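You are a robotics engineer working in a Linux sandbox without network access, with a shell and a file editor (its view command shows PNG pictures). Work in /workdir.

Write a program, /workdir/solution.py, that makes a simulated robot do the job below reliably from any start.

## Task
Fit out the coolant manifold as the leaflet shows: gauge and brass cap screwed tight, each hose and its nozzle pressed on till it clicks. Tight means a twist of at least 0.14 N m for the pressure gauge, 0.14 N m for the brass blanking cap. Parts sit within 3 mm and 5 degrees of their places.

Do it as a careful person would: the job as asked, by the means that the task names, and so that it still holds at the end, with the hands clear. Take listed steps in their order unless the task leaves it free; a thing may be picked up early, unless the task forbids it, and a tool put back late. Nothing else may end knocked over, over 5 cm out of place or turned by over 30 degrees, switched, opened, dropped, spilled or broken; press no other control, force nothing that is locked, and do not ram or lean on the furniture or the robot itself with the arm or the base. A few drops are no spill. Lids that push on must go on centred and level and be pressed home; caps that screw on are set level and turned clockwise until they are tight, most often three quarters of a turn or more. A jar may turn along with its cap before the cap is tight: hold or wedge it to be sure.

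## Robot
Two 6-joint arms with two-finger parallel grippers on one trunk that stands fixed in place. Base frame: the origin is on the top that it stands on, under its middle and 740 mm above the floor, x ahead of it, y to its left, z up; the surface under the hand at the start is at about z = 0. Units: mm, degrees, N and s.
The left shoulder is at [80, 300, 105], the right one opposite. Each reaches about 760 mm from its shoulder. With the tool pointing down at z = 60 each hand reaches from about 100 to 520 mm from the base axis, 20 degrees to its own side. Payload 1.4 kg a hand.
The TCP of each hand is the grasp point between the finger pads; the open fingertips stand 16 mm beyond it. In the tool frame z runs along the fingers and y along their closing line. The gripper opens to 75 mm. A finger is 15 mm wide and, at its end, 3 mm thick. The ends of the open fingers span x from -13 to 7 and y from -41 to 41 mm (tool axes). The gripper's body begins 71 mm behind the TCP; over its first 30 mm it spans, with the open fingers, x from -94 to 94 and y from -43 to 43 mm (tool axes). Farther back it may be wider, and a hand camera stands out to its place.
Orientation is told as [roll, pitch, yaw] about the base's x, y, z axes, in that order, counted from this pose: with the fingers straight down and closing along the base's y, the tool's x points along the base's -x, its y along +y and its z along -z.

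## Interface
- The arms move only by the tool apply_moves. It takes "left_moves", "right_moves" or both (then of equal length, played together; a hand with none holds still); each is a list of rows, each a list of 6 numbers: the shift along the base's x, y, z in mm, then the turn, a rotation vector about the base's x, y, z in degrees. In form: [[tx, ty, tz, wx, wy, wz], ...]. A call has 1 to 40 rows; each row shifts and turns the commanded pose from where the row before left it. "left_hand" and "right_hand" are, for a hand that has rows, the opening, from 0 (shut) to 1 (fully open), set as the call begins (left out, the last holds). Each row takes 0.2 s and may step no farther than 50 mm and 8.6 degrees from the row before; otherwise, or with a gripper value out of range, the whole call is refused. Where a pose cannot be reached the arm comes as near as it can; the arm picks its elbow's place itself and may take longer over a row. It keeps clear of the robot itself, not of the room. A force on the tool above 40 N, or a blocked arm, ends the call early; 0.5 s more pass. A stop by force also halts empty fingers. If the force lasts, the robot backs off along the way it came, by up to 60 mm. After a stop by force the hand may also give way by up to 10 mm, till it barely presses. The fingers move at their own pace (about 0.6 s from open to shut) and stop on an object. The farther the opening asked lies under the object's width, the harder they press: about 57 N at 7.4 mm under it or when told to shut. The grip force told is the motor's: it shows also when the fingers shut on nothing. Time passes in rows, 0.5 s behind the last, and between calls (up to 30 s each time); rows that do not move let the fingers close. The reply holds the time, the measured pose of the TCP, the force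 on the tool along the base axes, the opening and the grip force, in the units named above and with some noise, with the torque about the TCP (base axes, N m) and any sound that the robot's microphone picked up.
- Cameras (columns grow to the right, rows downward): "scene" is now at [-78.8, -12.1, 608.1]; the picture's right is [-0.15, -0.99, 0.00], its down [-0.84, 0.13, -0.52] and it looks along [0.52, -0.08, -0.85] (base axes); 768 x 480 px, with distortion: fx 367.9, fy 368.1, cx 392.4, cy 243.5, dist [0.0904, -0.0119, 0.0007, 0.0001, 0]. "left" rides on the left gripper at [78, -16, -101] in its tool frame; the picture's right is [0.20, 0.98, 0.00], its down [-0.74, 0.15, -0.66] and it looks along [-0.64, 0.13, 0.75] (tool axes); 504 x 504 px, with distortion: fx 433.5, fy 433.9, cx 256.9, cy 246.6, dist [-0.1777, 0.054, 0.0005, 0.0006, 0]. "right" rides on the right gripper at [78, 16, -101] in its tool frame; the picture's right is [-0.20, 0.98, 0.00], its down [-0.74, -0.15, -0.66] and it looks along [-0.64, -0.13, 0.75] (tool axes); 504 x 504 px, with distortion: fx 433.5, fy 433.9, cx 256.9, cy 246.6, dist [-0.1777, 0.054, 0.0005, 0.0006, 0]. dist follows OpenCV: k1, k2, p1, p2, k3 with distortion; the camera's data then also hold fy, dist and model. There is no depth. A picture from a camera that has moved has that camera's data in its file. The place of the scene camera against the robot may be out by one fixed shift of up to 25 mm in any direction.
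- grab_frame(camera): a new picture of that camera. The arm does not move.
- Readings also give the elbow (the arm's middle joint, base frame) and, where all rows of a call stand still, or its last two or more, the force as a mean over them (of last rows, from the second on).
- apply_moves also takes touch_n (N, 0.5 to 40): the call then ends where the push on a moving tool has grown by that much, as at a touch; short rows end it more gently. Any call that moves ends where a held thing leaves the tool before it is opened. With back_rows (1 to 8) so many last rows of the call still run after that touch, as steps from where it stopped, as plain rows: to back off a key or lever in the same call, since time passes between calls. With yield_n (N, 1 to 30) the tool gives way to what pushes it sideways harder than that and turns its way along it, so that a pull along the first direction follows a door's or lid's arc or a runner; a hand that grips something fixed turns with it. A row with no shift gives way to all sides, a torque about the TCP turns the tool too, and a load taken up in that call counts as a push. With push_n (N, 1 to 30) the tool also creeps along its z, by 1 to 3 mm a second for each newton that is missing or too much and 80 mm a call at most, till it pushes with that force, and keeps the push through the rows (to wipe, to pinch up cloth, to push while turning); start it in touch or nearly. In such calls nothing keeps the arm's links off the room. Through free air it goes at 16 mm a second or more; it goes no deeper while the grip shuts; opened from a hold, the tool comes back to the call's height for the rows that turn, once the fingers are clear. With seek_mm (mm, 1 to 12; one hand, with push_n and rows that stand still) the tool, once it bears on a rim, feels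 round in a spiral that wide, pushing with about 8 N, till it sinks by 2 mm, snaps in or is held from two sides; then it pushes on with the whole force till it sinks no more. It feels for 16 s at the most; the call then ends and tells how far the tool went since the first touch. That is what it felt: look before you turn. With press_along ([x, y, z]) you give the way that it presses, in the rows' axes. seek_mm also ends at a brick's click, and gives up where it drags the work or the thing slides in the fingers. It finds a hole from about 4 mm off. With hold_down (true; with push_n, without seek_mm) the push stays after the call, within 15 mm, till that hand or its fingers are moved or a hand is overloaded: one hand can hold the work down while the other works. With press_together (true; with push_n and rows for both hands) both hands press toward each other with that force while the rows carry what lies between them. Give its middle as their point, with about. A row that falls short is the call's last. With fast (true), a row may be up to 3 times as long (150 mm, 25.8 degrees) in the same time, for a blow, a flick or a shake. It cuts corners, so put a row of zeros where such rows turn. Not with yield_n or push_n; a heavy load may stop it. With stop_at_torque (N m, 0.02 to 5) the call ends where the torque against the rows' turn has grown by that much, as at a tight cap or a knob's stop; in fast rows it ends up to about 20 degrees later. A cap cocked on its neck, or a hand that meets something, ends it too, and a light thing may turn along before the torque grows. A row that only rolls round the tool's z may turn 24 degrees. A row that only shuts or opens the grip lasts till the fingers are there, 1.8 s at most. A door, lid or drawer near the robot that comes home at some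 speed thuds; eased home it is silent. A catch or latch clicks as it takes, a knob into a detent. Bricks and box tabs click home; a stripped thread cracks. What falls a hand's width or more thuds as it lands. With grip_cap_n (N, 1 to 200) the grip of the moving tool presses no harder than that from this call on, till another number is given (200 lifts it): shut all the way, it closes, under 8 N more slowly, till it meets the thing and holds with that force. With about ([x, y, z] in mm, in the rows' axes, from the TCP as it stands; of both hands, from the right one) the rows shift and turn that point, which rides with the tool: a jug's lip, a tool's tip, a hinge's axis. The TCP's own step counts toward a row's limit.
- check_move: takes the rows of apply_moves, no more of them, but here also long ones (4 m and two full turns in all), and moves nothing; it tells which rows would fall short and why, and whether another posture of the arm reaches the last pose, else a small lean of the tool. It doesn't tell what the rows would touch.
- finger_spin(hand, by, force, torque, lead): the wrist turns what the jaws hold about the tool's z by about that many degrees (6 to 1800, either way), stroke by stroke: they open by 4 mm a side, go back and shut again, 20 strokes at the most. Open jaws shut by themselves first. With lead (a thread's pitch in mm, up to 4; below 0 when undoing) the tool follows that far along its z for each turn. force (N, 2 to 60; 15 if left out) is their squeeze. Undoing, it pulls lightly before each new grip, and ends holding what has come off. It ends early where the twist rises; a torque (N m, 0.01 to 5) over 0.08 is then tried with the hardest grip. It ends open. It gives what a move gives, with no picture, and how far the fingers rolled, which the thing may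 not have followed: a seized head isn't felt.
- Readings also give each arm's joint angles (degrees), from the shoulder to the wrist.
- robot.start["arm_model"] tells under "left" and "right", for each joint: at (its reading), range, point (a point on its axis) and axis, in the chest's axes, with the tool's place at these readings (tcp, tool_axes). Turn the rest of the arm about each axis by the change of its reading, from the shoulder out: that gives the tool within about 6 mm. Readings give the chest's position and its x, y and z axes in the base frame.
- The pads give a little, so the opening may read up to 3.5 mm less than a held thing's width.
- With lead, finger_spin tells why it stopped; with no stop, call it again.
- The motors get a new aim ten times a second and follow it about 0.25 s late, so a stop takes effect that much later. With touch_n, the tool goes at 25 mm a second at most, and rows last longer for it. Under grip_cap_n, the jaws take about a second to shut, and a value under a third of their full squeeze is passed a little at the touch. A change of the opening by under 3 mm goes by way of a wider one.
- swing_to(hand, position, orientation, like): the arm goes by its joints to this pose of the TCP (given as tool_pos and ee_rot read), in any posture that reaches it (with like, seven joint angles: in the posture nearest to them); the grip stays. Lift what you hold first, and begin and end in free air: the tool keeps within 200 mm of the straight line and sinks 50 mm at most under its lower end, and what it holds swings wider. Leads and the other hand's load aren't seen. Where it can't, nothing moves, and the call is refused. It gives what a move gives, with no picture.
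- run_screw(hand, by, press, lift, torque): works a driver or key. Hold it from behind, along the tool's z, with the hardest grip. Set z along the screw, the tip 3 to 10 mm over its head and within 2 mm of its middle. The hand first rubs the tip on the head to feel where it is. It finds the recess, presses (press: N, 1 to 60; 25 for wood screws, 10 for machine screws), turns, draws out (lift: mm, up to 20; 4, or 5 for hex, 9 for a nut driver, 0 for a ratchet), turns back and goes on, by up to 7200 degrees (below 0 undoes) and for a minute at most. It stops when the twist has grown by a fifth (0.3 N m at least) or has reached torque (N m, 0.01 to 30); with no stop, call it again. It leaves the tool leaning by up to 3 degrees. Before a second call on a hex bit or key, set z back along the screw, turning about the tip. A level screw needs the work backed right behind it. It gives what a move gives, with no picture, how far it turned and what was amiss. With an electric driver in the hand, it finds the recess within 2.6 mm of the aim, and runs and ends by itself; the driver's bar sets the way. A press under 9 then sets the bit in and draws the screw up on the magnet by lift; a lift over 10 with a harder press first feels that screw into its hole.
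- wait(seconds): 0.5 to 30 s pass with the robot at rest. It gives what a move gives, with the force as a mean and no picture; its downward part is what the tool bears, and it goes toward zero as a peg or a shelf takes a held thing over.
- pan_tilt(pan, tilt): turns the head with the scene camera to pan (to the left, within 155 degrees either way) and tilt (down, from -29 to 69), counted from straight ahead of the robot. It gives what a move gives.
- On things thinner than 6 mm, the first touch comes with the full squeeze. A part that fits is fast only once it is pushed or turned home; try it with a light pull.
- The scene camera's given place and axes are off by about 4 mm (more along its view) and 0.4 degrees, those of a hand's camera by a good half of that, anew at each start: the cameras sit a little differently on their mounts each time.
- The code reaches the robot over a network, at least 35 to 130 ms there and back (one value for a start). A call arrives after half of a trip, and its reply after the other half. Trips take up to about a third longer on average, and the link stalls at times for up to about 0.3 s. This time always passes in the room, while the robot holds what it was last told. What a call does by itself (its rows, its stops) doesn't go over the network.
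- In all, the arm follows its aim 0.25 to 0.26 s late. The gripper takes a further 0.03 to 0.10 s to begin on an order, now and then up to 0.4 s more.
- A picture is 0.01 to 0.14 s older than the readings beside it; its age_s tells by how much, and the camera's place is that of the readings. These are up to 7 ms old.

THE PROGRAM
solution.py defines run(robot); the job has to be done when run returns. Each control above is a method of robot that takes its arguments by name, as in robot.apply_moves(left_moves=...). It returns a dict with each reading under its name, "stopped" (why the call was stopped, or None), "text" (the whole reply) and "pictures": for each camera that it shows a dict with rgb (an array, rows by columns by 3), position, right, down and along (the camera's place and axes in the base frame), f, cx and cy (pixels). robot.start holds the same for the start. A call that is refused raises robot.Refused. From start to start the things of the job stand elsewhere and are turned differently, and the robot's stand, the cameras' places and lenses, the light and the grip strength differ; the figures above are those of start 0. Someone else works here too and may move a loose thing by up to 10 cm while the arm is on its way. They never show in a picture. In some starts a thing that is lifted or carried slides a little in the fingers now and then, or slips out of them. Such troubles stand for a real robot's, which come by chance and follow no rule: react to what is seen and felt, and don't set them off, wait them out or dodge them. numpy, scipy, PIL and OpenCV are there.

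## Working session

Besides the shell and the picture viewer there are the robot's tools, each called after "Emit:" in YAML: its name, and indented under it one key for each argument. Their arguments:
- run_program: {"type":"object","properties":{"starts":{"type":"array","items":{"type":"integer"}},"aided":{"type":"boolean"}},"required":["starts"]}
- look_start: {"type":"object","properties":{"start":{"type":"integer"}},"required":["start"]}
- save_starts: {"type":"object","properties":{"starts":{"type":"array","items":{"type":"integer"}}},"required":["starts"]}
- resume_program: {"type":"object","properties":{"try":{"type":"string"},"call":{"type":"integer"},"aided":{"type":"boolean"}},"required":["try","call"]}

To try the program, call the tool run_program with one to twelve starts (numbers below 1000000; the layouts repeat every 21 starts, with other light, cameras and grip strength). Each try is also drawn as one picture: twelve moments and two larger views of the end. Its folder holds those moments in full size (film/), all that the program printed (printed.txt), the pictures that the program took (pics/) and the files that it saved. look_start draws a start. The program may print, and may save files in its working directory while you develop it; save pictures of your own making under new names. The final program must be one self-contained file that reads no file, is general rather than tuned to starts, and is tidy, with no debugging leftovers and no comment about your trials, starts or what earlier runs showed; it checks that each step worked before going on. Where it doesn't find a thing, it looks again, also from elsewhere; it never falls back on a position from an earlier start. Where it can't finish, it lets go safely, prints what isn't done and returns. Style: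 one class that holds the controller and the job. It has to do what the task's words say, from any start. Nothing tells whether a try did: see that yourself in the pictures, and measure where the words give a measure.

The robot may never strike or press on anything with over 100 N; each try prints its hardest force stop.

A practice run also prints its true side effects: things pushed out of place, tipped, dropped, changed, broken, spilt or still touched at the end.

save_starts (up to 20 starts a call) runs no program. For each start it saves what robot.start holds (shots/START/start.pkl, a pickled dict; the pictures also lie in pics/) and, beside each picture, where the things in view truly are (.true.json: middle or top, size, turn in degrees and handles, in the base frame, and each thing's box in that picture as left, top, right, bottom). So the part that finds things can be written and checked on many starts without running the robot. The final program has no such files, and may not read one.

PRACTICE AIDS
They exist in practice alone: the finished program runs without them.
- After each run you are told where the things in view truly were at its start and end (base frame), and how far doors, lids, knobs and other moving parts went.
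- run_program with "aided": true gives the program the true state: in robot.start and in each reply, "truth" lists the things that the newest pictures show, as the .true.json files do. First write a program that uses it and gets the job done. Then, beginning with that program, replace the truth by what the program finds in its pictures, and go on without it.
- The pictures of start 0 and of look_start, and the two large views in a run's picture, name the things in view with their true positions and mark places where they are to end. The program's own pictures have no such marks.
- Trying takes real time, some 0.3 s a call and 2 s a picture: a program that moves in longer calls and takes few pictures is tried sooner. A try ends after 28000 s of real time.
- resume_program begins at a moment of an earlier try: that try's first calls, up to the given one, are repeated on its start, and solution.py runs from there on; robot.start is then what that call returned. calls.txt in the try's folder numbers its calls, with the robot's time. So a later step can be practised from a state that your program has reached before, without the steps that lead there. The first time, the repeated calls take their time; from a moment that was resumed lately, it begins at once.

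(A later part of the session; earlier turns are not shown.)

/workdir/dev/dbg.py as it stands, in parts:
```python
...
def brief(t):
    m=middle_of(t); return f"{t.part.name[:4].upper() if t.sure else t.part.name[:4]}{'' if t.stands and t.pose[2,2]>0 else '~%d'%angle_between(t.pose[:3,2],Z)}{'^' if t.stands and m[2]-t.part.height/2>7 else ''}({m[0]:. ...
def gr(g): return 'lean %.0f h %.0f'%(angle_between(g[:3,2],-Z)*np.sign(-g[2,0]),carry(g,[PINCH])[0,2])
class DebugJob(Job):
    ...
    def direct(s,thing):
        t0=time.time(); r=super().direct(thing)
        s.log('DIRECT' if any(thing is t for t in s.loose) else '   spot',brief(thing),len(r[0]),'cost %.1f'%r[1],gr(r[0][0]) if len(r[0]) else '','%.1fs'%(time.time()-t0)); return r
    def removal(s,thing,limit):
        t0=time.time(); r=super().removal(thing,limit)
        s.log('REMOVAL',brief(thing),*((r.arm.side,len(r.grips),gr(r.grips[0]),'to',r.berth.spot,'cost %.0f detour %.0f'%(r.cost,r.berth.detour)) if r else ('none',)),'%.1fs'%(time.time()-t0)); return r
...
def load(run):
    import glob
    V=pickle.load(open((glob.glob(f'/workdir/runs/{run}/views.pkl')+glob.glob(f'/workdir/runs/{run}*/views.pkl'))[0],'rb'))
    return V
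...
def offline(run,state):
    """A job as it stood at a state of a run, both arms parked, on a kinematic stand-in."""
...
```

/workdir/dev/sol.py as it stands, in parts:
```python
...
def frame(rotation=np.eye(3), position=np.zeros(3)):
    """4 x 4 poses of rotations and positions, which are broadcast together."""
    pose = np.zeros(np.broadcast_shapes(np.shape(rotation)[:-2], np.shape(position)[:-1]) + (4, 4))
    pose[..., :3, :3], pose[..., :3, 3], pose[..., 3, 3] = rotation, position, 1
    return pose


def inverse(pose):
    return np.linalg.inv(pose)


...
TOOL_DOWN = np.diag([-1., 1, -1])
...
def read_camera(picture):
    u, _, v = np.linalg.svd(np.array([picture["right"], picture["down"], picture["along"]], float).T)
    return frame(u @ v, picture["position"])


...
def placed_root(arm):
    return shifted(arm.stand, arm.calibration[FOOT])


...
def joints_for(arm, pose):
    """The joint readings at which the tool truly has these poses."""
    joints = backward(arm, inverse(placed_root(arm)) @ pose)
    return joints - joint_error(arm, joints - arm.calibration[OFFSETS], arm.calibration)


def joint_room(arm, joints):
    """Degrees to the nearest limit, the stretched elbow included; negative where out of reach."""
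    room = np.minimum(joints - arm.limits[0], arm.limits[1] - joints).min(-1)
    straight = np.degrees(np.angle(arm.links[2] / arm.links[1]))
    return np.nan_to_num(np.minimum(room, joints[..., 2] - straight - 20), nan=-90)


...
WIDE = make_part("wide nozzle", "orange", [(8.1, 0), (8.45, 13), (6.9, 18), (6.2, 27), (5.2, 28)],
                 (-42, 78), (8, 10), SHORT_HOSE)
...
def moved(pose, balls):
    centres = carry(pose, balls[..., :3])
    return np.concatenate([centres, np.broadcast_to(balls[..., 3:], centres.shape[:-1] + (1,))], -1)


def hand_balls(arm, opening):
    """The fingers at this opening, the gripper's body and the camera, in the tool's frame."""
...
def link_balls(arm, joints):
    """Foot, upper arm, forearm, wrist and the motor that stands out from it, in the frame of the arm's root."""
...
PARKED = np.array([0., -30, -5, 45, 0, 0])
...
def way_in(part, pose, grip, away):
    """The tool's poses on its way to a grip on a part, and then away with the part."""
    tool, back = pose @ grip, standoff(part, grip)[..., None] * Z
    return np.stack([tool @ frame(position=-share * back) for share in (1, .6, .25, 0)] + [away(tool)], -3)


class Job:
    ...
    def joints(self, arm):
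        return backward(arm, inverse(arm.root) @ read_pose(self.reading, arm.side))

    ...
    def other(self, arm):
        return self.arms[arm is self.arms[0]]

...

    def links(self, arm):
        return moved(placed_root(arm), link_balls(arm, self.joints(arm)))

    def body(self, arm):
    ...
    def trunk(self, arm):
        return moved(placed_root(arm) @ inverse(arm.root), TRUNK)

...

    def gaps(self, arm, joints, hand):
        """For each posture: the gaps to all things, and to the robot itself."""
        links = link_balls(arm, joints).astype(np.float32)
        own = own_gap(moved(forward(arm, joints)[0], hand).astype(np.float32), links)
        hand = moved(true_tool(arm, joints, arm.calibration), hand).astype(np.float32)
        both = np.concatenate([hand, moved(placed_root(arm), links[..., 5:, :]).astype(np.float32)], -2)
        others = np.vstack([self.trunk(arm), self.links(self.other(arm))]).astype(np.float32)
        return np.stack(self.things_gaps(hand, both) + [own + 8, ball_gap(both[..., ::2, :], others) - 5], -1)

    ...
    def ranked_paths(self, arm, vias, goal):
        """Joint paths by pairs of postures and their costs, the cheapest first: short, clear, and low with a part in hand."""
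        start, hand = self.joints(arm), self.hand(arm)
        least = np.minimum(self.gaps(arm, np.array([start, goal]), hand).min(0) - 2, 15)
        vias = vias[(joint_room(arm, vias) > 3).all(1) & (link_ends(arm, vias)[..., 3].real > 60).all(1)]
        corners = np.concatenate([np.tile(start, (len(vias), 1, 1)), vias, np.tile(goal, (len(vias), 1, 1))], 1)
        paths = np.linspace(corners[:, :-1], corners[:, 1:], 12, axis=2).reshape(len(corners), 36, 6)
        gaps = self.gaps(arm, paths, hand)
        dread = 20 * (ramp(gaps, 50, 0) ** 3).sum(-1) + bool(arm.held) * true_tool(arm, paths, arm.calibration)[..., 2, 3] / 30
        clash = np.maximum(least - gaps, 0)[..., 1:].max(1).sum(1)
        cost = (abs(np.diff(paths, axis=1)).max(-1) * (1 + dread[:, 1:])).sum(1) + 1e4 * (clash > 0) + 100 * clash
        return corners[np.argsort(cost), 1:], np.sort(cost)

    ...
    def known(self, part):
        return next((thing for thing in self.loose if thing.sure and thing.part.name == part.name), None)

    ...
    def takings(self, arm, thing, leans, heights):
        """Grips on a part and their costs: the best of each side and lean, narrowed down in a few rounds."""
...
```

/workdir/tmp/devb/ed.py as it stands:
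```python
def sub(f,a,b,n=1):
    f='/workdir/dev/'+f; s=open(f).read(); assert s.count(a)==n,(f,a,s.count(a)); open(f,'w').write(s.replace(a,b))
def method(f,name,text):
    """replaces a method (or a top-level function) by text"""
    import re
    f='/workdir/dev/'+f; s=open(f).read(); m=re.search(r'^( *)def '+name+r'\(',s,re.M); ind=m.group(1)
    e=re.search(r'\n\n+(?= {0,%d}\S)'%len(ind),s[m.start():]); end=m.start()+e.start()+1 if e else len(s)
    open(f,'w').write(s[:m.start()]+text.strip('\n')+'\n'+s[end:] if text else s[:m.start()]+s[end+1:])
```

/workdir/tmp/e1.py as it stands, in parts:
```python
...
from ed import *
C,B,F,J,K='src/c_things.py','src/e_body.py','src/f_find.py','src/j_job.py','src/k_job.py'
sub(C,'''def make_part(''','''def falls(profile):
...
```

```bash
cd /workdir && cp tmp/sol_046.py solution.py && grep -n "WIDE\|SETBACK\|LOCATE wide\|check " runs/048_start130/log.txt | grep -v "found\|loose" | cut -c1-250 | head -40; ls runs/048_start130/*.pkl | xargs -n1 basename | xargs
```

```text
106:SETBACK Setback('the move was stopped: stopped in row 8 (right hand): the held thing left the tool; the commanded pose is now the measured one')
503:==== LOCATE wide nozzle
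525:DIRECT WIDE(-164,-54|1.8) 5 cost 10.1 lean -29 h 12 0.9s
761:==== LOCATE wide nozzle
771:DIRECT WIDE(-165,-54|1.8) 3 cost 11.4 lean -34 h 12 0.9s
774:592 check right hand would fall short: row 38 (row 38: the arm would meet the robot's body; short by 13.0 mm and 0.0 degrees; another posture of the arm reaches the last pose)
775:593 check right hand would fall short: row 38 (row 38: the arm would meet the robot's body; short by 12.0 mm and 0.0 degrees; another posture of the arm reaches the last pose)
776:594 check right hand would fall short: row 38 (row 38: the arm would meet the robot's body; short by 11.0 mm and 0.0 degrees; another posture of the arm reaches the last pose)
777:595 check right hand would fall short: row 38 (row 38: the arm would meet the robot's body; short by 10.0 mm and 0.0 degrees; another posture of the arm reaches the last pose)
778:596 check right hand would fall short: row 38 (row 38: the arm would meet the robot's body; short by 11.0 mm and 0.0 degrees; another posture of the arm reaches the last pose)
779:597 check right hand would fall short: row 38 (row 38: the arm would meet the robot's body; short by 9.0 mm and 0.0 degrees; another posture of the arm reaches the last pose)
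780:598 check right hand would fall short: row 37, 38 (row 37: the arm would meet the robot's body; short by 8.0 mm and 0.0 degrees; no clear posture reaches the last pose from here; it does with the tool turned by
781:599 check right hand would fall short: row 37, 38 (row 37: the arm would meet the robot's body; short by 6.0 mm and 0.0 degrees; no clear posture reaches the last pose from here; it does with the tool turned by
782:600 check right hand would fall short: row 37, 38 (row 37: the arm would meet the robot's body; short by 6.0 mm and 0.0 degrees; no clear posture reaches the last pose from here; it does with the tool turned by
783:601 check right hand would fall short: row 37, 38 (row 37: the arm would meet the robot's body; short by 8.0 mm and 0.0 degrees; no clear posture reaches the last pose from here; it does with the tool turned by
784:602 check right hand would fall short: row 37, 38 (row 37: the arm would meet the robot's body; short by 7.0 mm and 0.0 degrees; no clear posture reaches the last pose from here; it does with the tool turned by
785:603 check right hand would fall short: row 37, 38 (row 37: the arm would meet the robot's body; short by 7.0 mm and 0.0 degrees; no clear posture reaches the last pose from here; it does with the tool turned by
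786:604 check right hand would fall short: row 36, 37, 38 (row 36: the arm would meet the robot's body; short by 5.0 mm and 0.0 degrees; no clear posture reaches the last pose from here; it does with the tool turne
787:605 check right hand would fall short: row 36, 37 (row 36: the arm would meet the robot's body; short by 12.0 mm and 0.0 degrees; no clear posture reaches the last pose from here; it does with the tool turned b
788:606 check right hand would fall short: row 36, 37 (row 36: the arm would meet the robot's body; short by 12.0 mm and 0.0 degrees; no clear posture reaches the last pose from here; it does with the tool turned b
789:607 check right hand would fall short: row 36, 37 (row 36: the arm would meet the robot's body; short by 13.0 mm and 0.0 degrees; no clear posture reaches the last pose from here; it does with the tool turned b
790:608 check right hand would fall short: row 36, 37 (row 36: the arm would meet the robot's body; short by 7.0 mm and 0.0 degrees; no clear posture reaches the last pose from here; it does with the tool turned by
791:609 check right hand would fall short: row 36, 37 (row 36: the arm would meet the robot's body; short by 11.0 mm and 0.0 degrees; no clear posture reaches the last pose from here; it does with the tool turned b
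792:SETBACK Setback('no free way')
794:==== LOCATE wide nozzle
803:DIRECT WIDE(-165,-54|1.8) 4 cost 22.6 lean -33 h 13 0.8s
804:   spot WIDE(-102,-306|1.5) 8 cost 5.2 lean 43 h 12 1.5s
805:   spot WIDE(-42,-325|1.5) 7 cost 6.2 lean 43 h 12 1.5s
806:   spot WIDE(23,-308|1.5) 11 cost 6.3 lean 46 h 12 1.5s
807:   spot WIDE(-164,-233|1.5) 9 cost 12.6 lean -7 h 11 1.6s
808:REMOVAL WIDE(-165,-54|1.8) none 11.5s
st162.pkl st189.pkl st21.pkl st281.pkl st364.pkl st370.pkl st376.pkl st382.pkl st388.pkl st412.pkl st447.pkl st483.pkl st519.pkl st551.pkl st582.pkl st609.pkl st84.pkl st86.pkl views.pkl
```

```bash
cd /workdir && python - <<'E'
import cv2,numpy as np
ks='746_left 924_left 933_left 947_left 958_left 971_left 989_left 1027_left 1040_left 1059_left 1218_left 1223_left 1255_left 1266_right 1278_left'.split()
ims=[]
for k in ks:
    im=cv2.resize(cv2.imread(f'runs/046_start130/pics/{k}.png'),(280,280),interpolation=cv2.INTER_AREA)[::-1,::-1].copy(); cv2.putText(im,k,(4,18),0,.6,(0,255,255),2); ims.append(im)
cv2.imwrite('tmp/m.png',np.vstack([np.hstack(ims[i:i+5]) for i in range(0,15,5)]))
E
awk '$1>=921 && $1<=990 {printf "%s:%s ",$1,substr($4,1,2)}' runs/046_start130/calls.txt | fold -w 230; echo; sed -n 808,835p runs/048_start130/log.txt | cut -c1-200; cat dev/exp.py | head -40
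```

```text
921:ch 922:ap 923:ap 924:ch 925:ch 926:ch 927:ch 928:ch 929:ch 930:ch 931:ch 932:ch 933:ch 934:ch 935:gr 936:ch 937:ap 938:gr 939:ap 940:ch 941:ch 942:ch 943:ch 944:ch 945:ch 946:ch 947:ch 948:ch 949:ch 950:ch 951:ch 952:ch 953:ch
 954:ch 955:ch 956:ch 957:ch 958:ch 959:ch 960:ch 961:ch 962:ch 963:ch 964:ch 965:ch 966:ch 967:ch 968:ch 969:ch 970:ch 971:ch 972:ch 973:ch 974:ch 975:ap 976:gr 977:ap 978:ap 979:ap 980:ap 981:ap 982:ap 983:ap 984:ch 985:ap 986:g
r 987:ch 988:ap 989:gr 990:ap 
REMOVAL WIDE(-165,-54|1.8) none 11.5s
  615 l 24  t 1073.7 p [ 50.2 523.6 429.2] F [0.2 0.  0.4] M [-0.04, 0.0, -0.02] o 50.0 0.1 
  616 r 1 {'right_hand': 0.47} t 1074.4 p [ 42.8 -79.6 452.5] F [-0.1 -0.7 -0.1] M [-0.02, 0.01, 0.03] o 34.8 0.1 
  618 r 21  t 1079.5 p [-146.8  -74.1   53.9] F [0.5 0.9 0.6] M [0.0, 0.01, 0.01] o 34.8 0.0 
619 view 124 right - 
   grades share 0.89 match 0.89 shown 1.00 fill 0.81 |
   again [-0.1  5.   0.9 -0.5 -0.3  0. ] [-165.5  -49.2    0.4]
  620 r 4 {'touch_n': 9} t 1081.2 p [-156.5  -59.2   35.8] F [ 0.8 -2.  -1.5] M [-0.01, 0.0, 0.02] o 34.8 0.0 
621 view 125 right - 
   grades share 0.71 match 0.85 shown 1.00 fill 0.82 |
   again [ 0.4  0.2 -0.2  0.6 -0.4  0. ] [-165.1  -49.1    0.2]
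  622 r 3 {'touch_n': 9} t 1082.6 p [-160.3  -53.3   21. ] F [ 1.1 -0.7  0.2] M [0.0, 0.04, 0.02] o 34.8 0.0 
  623 r 1  t 1083.4 p [-161.1  -52.7   21.3] F [-0.4 -0.1 -0.4] M [0.0, 0.02, 0.02] o 34.8 0.0 
  624 r 1 {'right_hand': 0.0} t 1084.4 p [-161.3  -52.4   21.1] F [-1.   0.2  0. ] M [0.0, 0.01, 0.03] o 15.9 58.3 
   grasped lean -33 h 13
  625 r 2  t 1085.4 p [-162.9  -51.5   35.3] up [-0.6  0.2] F [ 1.  -0.5 -1.4] M [0.0, -0.03, -0.01] o 15.9 58.2 
  626 r 6  t 1087.2 p [-151.2  -60.2   57.8] up [-0.9  0.4] F [-0.1  0.7 -0.6] M [-0.02, -0.04, -0.03] o 15.9 58.2 
627 view 126 right - 
   hold 17 0.65 17 18 23 [0.1 0.7 3.9] [ 0.2 -0.3  0.1] foot [-154.4  -56.9   36.8] ('true', [136.0, -277.0, 51.0], 0, 105.0)
  629 r 28  t 1094.5 p [ -1.9 -49.8 132.8] up [-0.4  0.5] F [-0.3 -1.1 -0.2] M [0.0, -0.03, 0.0] o 15.9 57.4 
630 view 127 right - 
   hold 9 0.53 14 15 14 [ 1.6 -2.6  1.3] [-0. -0.  0.] foot [  0.9 -45.6 111.7] ('true', [291.0, -266.0, 128.0], 1, 35.0)
   fit None short 0 0.00 [0. 0. 0. 0. 0. 0.]
  631 r 3  t 1096.0 p [ -3.  -46.9 112.9] up [0.1 0.1] F [ 0.6 -0.3  1.1] M [0.02, 0.05, -0.01] o 15.9 57.9 
  632 r 1  t 1096.8 p [ -2.7 -46.1 110.5] up [0.1 0. ] F [ 0.7 -0.6 -0.2] M [-0.01, 0.03, 0.01] o 15.9 57.8 
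633 view 128 right - 
   EASED 4 0.33 7 11 10 [ 0.4 -1.   1.6] [-0.4 -0.6  0.1] foot [ -0.8 -42.1  89.9] ('true', [290.0, -262.0, 106.0], 1, 35.0)
   fit None short 0 0.00 [0. 0. 0. 0. 0. 0.]
import pickle,sys,time,os
from sol import *
np.set_printoptions(precision=1,suppress=True,linewidth=200)
def ori(yaw,tilt,spin=0): return turn(yaw*Z)@turn(-tilt*Y)@turn(spin*Z)@TOOL_DOWN
def P(p,yaw=0,tilt=0,spin=0): return frame(ori(yaw,tilt,spin),np.array(p,float))
class Exp:
    def __init__(s,robot,state=None):
        s.r=robot; s.last=robot.start; s.n=0; s.f=open('log.txt','w'); s.views={}; s.truth={}
        if state:
            s.arms,s.M,s.side,s.mem=pickle.load(open(state,'rb')); s.arm=s.arms[s.side]; return
        p=robot.start['pictures']['scene']; s.M=find_manifold(make_view(p,read_camera(p))); s.mem={}
        s.arms={a:make_arm(robot.start,a) for a in('left','right')}
        for a in s.arms.values(): a.stand=inverse(s.M)@a.root
        s.side='right' if s.M[1,3]<0 else 'left'; s.arm=s.arms[s.side]; s.note(robot.start)
    def state(s,name): pickle.dump((s.arms,s.M,s.side,s.mem),open(name,'wb')); s.log('STATE',name,'call',s.n)
    def log(s,*a): print(*a,file=s.f,flush=True)
    def note(s,r):
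        for t in r.get('truth',[]): s.truth[t['name']]=t
    def call(s,name,quiet=False,**k):
        r=getattr(s.r,name)(**k); s.n+=1; s.note(r)
        if 'right_tool_pos' in r:
            s.last=r; a=s.arm.side; T=s.tool()
            extra=[l for l in r['text'].split('\n') if not l.startswith(('left_','right_','chest','time_s','head')) and 'joints allow' not in l]
            if not quiet: s.log(s.n,name,r['time_s'],'p',T[:3,3],'r',turn_of(T[:3,:3]@TOOL_DOWN),'F',r[a+'_contact_force'],'M',r[a+'_moment'],'o',r[a+'_opening'],r[a+'_gripper_force'],r['stopped'] or '',extra or '')
        return r
    def q(s): return backward(s.arm,inverse(s.arm.root)@read_pose(s.last,s.arm.side))
    def tool(s): return true_tool(s.arm,s.q(),s.arm.calibration)
    def rows(s,rows,hand=None,**k):
        rows=np.array(rows,float).tolist()
        if hand is not None: k[s.arm.side+'_hand']=hand/75
        for i in range(0,len(rows),40):
            k[s.arm.side+'_moves']=rows[i:i+40]; r=s.call('apply_moves',**k)
            if r['stopped']: break
        return r
    def go(s,T,step=40,still=0,joint=False,**k):
        a=s.arm; q=joints_for(a,T); assert joint_room(a,q)>0,q
        A=read_pose(s.last,a.side); d=step_between(A,a.root@forward(a,q)[0])
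        n=int(max(length(d[:3])/step,length(d[3:])/7))+1
        if joint:
            n=int(n*1.5)+2; Ts=a.root@forward(a,np.linspace(s.q(),q,n+1))[0]; rows=list(step_between(Ts[:-1],Ts[1:]))
```

View /workdir/tmp/m.png

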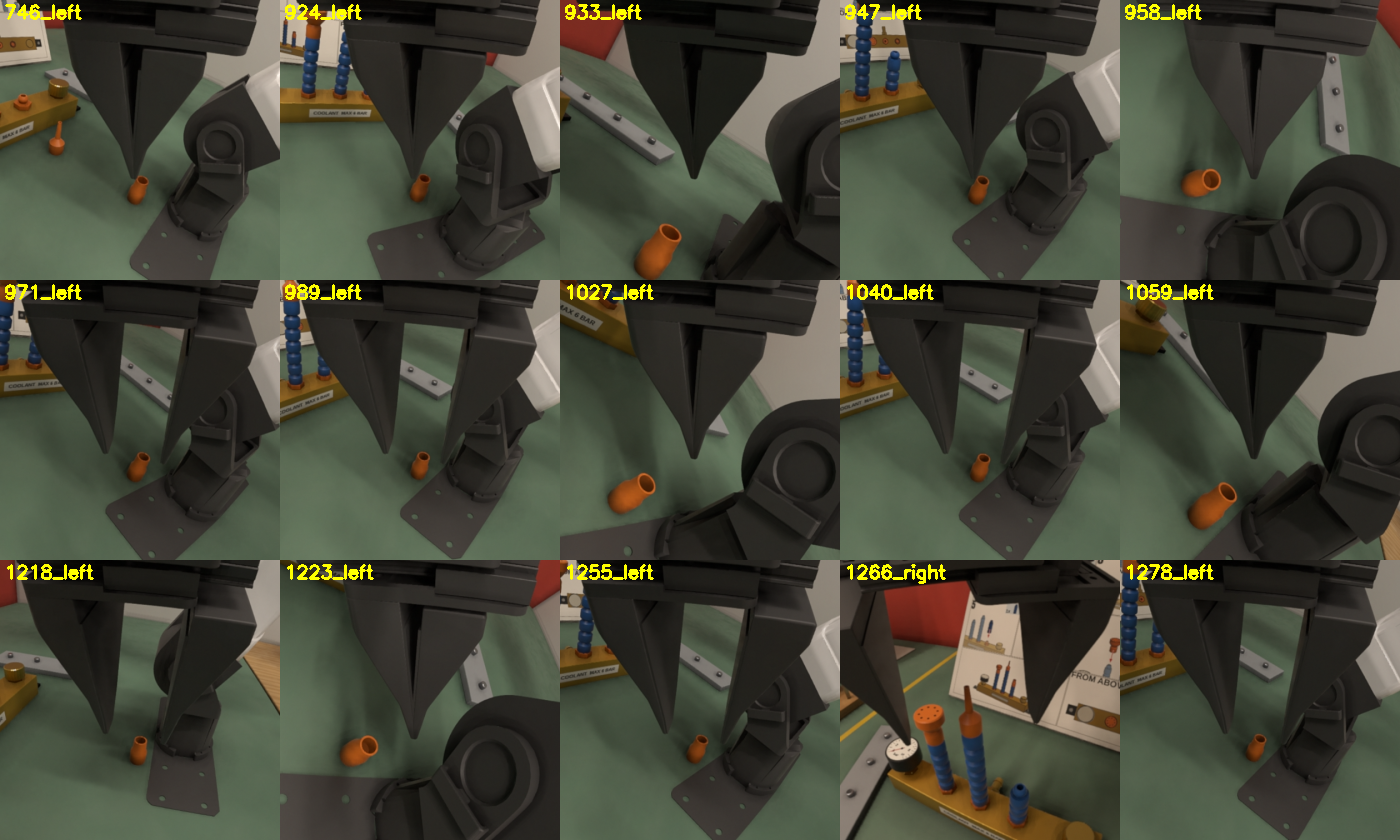

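```bash
cd /workdir/dev && cat > t82.py <<'E'
from dbg import *
j=offline('048_start130','st582'); j.log=lambda *a:0
t=j.known(WIDE); print([brief(x) for x in j.loose],placed_root(j.main)[:3,3],j.main.calibration)
names='low bench bulky tall manif'.split()+[x.part.name[:5] for x in j.loose+j.fitted]+['own','other']
for p in eval(sys.argv[1]):
    t.pose=frame(position=np.array([*p,0.])); out=[]
    for s in range(4):
        g,c=j.direct(t); out.append('%d:%.0f'%(len(g),c))
    g,c=j.takings(j.main,t,(-85,85),WIDE.hold); g2,c2=j.takings(j.main,t,(-60,66),(19,24))
    print(p,*out,'| low',len(g),c[:3],'top',len(g2),c2[:3])
    for G in (g[:1],g2[:1]):
      if len(G):
        q=joints_for(j.main,way_in(WIDE,t.pose,G[0],lifted)); gp=j.gaps(j.main,q,hand_balls(j.main,35)*[1,1,1,1.15]).min(0)
        print('    ',gr(G[0]),'q',q[3],'room %.0f'%joint_room(j.main,q).min(),{n:round(float(x)) for n,x in zip(names,gp) if x<16})
    if len(sys.argv)>2:
        m=j.removal(t,92); print('    removal',m and (m.arm.side,len(m.grips),gr(m.grips[0]),round(m.cost)))
print(j.main.limits)
E
python t82.py "[(-165,-50),(-165,-54),(-168,-56),(-171,-58),(-175,-55)]" r
```

```text
['WIDE(-164,-50|1.8)'] [-242.3  -78.    64.5] [-10.7  -9.6   0.6  -0.6  -0.2   0.1  -2.8   1.7  -5.1   0.3   0.4   0.7   5.1  -0.9  -3.1   0.4  -0.2   0. ]
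(-165, -50) 7:9 7:9 7:9 7:9 | low 7 [7.5 7.9 8.3] top 8 [7.3 7.6 7.9]
     lean -20 h 12 q [ 0.2 -6.7 53.6 66.1  3.9 20.4] room 12 {'low': 16, 'bench': 4, 'wide ': 9, 'short': 13, 'own': 12}
     lean -19 h 20 q [ 3.4 -8.6 52.4 68.4  3.  18.5] room 9 {'bench': 13, 'wide ': 9, 'long ': 16, 'needl': 16, 'own': 10}
    removal ('right', 8, 'lean -19 h 12', 12)
(-165, -54) 8:9 7:9 7:9 7:9 | low 8 [7.2 7.5 7.5] top 11 [7.3 7.7 8.3]
     lean -19 h 11 q [ 0.1 -8.8 54.5 65.5  2.9 19.1] room 12 {'low': 16, 'bench': 3, 'wide ': 9, 'own': 11}
     lean -21 h 20 q [ 2.7 -6.3 51.6 68.7  2.5 16.2] room 9 {'bench': 12, 'wide ': 9, 'short': 13, 'own': 11}
    removal ('right', 7, 'lean -18 h 11', 13)
(-168, -56) 7:10 7:10 7:9 7:10 | low 7 [8.2 8.4 8.9] top 10 [8.7 8.7 8.7]
     lean -19 h 10 q [ 0.4 -9.  55.  65.5  2.5 17.7] room 12 {'low': 13, 'bench': 2, 'wide ': 9, 'short': 14, 'own': 9}
     lean -21 h 21 q [ 2.4 -7.1 51.9 69.2  2.2 15.3] room 9 {'bench': 13, 'wide ': 9, 'short': 15, 'own': 9}
    removal ('right', 8, 'lean -23 h 11', 13)
(-171, -58) 7:10 7:10 7:10 7:10 | low 7 [ 8.9  9.9 10. ] top 10 [ 9.6 10.  10.1]
     lean -23 h 12 q [-1.8 -5.1 53.6 66.9  3.  16.5] room 11 {'low': 10, 'bench': 4, 'wide ': 9, 'short': 12, 'own': 9}
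     lean -31 h 22 q [-4.2  3.6 48.8 71.7  4.3 15.1] room 6 {'low': 14, 'bench': 14, 'wide ': 9, 'short': 13, 'own': 11}
    removal ('right', 7, 'lean -28 h 11', 14)
(-175, -55) 5:12 6:11 7:12 7:13 | low 6 [10.1 11.1 12.5] top 6 [11.3 12.2 13.8]
     lean -29 h 13 q [-7.3  1.  52.3 68.4  5.5 18.2] room 9 {'low': 5, 'bench': 5, 'wide ': 9, 'brass': 15, 'own': 9}
     lean -30 h 20 q [-4.7  0.9 51.  70.7  5.  16.8] room 7 {'low': 9, 'bench': 12, 'wide ': 9, 'short': 14, 'own': 6}
    removal ('right', 5, 'lean -29 h 11', 15)
[[-148.  -88.  -88.  -88.  -88. -118.]
 [ 173.  118.   85.   88.   88.  118.]]
```

```bash
cd /workdir/dev && cat > t83.py <<'E'
from dbg import *
import json
j=offline('048_start130','st582'); j.log=lambda *a:0; t=j.known(WIDE); a=j.arms[0]
for name in ('parked','746_left','924_left','947_left','971_left','989_left'):
    if name!='parked':
        P=json.load(open(f'/workdir/runs/046_start130/pics/{name}.json')); T=read_camera(P)@inverse(a.mount)
        j.reading['left_tool_pos']=T[:3,3]; j.reading['left_ee_rot']=Rotation.from_matrix(T[:3,:3]@TOOL_DOWN).as_euler('xyz',degrees=True)
    t.pose=frame(position=np.array([-165,-54,0.])); print(name,['%d:%.0f'%(len(g),c) for g,c in (j.direct(t) for _ in range(3))])
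E
echo before; python t83.py; python - <<'E'
from ed import *
sub('src/j_job.py','''    def links(self, arm):
        return moved(placed_root(arm), link_balls(arm, self.joints(arm)))
''','''    def links(self, arm, parked=False):
        return moved(placed_root(arm), link_balls(arm, PARKED if parked else self.joints(arm)))
''')
sub('src/j_job.py','''    def gaps(self, arm, joints, hand):
        """For each posture: the gaps to all things, and to the robot itself."""
''','''    def gaps(self, arm, joints, hand, parked=True):
        """For each posture: the gaps to all things, and to the robot itself.

        Plans take the other arm as parked, for it is parked before they are carried out.
        """
''')
sub('src/j_job.py','self.trunk(arm), self.links(self.other(arm))]','self.trunk(arm), self.links(self.other(arm), parked)]')
sub('src/j_job.py','self.gaps(arm, np.array([start, goal]), hand)','self.gaps(arm, np.array([start, goal]), hand, parked=False)')
sub('src/j_job.py','gaps = self.gaps(arm, paths, hand)','gaps = self.gaps(arm, paths, hand, parked=False)')
E
sh build.sh; echo after; python t83.py; grep -n "self.gaps(\|self.travel(\|self.park(" sol.py
```

```text
before
parked ['7:9', '7:9', '7:9']
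746_left ['4:10', '4:11', '5:10']
924_left ['0:100', '0:100', '0:100']
947_left ['4:17', '3:18', '3:18']
971_left ['6:10', '6:10', '7:10']
989_left ['0:100', '0:100', '1:40']
after
parked ['7:9', '7:9', '7:9']
746_left ['7:9', '7:10', '7:9']
924_left ['7:9', '8:9', '8:9']
947_left ['8:9', '7:9', '7:9']
971_left ['7:9', '7:9', '7:9']
989_left ['7:9', '8:9', '7:9']
1067:        least = np.minimum(self.gaps(arm, np.array([start, goal]), hand, parked=False).min(0) - 2, 15)
1071:        gaps = self.gaps(arm, paths, hand, parked=False)
1130:            self.travel(arm, [posture] * 4)
1232:        usable = usable[self.gaps(arm, joints[usable], self.hand(arm)).min(-1) > room]
1240:            self.park(self.other(arm))
1251:                self.travel(arm, joints[np.argsort(cost)])
1297:        self.park(self.other(self.main))
1298:        self.park(self.main, heading)
1318:        self.park(self.other(arm))
1330:        side = side[order[self.travel(arm, joints[order])]]
1406:            gaps = self.gaps(arm, joints[usable], hand[tips | (hand[:, 2] < -15)]).min(-2)
1637:        self.park(self.other(arm))
1640:        grip = grips[self.travel(arm, joints_for(arm, way_in(part, thing.pose, grips, lifted)))]
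1690:        return poses[self.travel(arm, joints_for(arm, np.stack([raised(tools), tools], 1)))]
1752:        self.park(self.other(arm))
1754:        poses = move.poses[self.travel(arm, joints_for(arm, move.poses))]
```

```bash
cd /workdir && cp dev/sol.py solution.py && cp dev/sol.py tmp/sol_049.py && python -c "import ast;ast.parse(open('solution.py').read())" && diff tmp/sol_046.py solution.py
```

```text
1000,1001c1000,1001
<     def links(self, arm):
<         return moved(placed_root(arm), link_balls(arm, self.joints(arm)))
---
>     def links(self, arm, parked=False):
>         return moved(placed_root(arm), link_balls(arm, PARKED if parked else self.joints(arm)))
1021,1022c1021,1025
<     def gaps(self, arm, joints, hand):
<         """For each posture: the gaps to all things, and to the robot itself."""
---
>     def gaps(self, arm, joints, hand, parked=True):
>         """For each posture: the gaps to all things, and to the robot itself.
> 
>         Plans take the other arm as parked, for it is parked before they are carried out.
>         """
1027c1030
<         others = np.vstack([self.trunk(arm), self.links(self.other(arm))]).astype(np.float32)
---
>         others = np.vstack([self.trunk(arm), self.links(self.other(arm), parked)]).astype(np.float32)
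1064c1067
<         least = np.minimum(self.gaps(arm, np.array([start, goal]), hand).min(0) - 2, 15)
---
>         least = np.minimum(self.gaps(arm, np.array([start, goal]), hand, parked=False).min(0) - 2, 15)
1068c1071
<         gaps = self.gaps(arm, paths, hand)
---
>         gaps = self.gaps(arm, paths, hand, parked=False)
```

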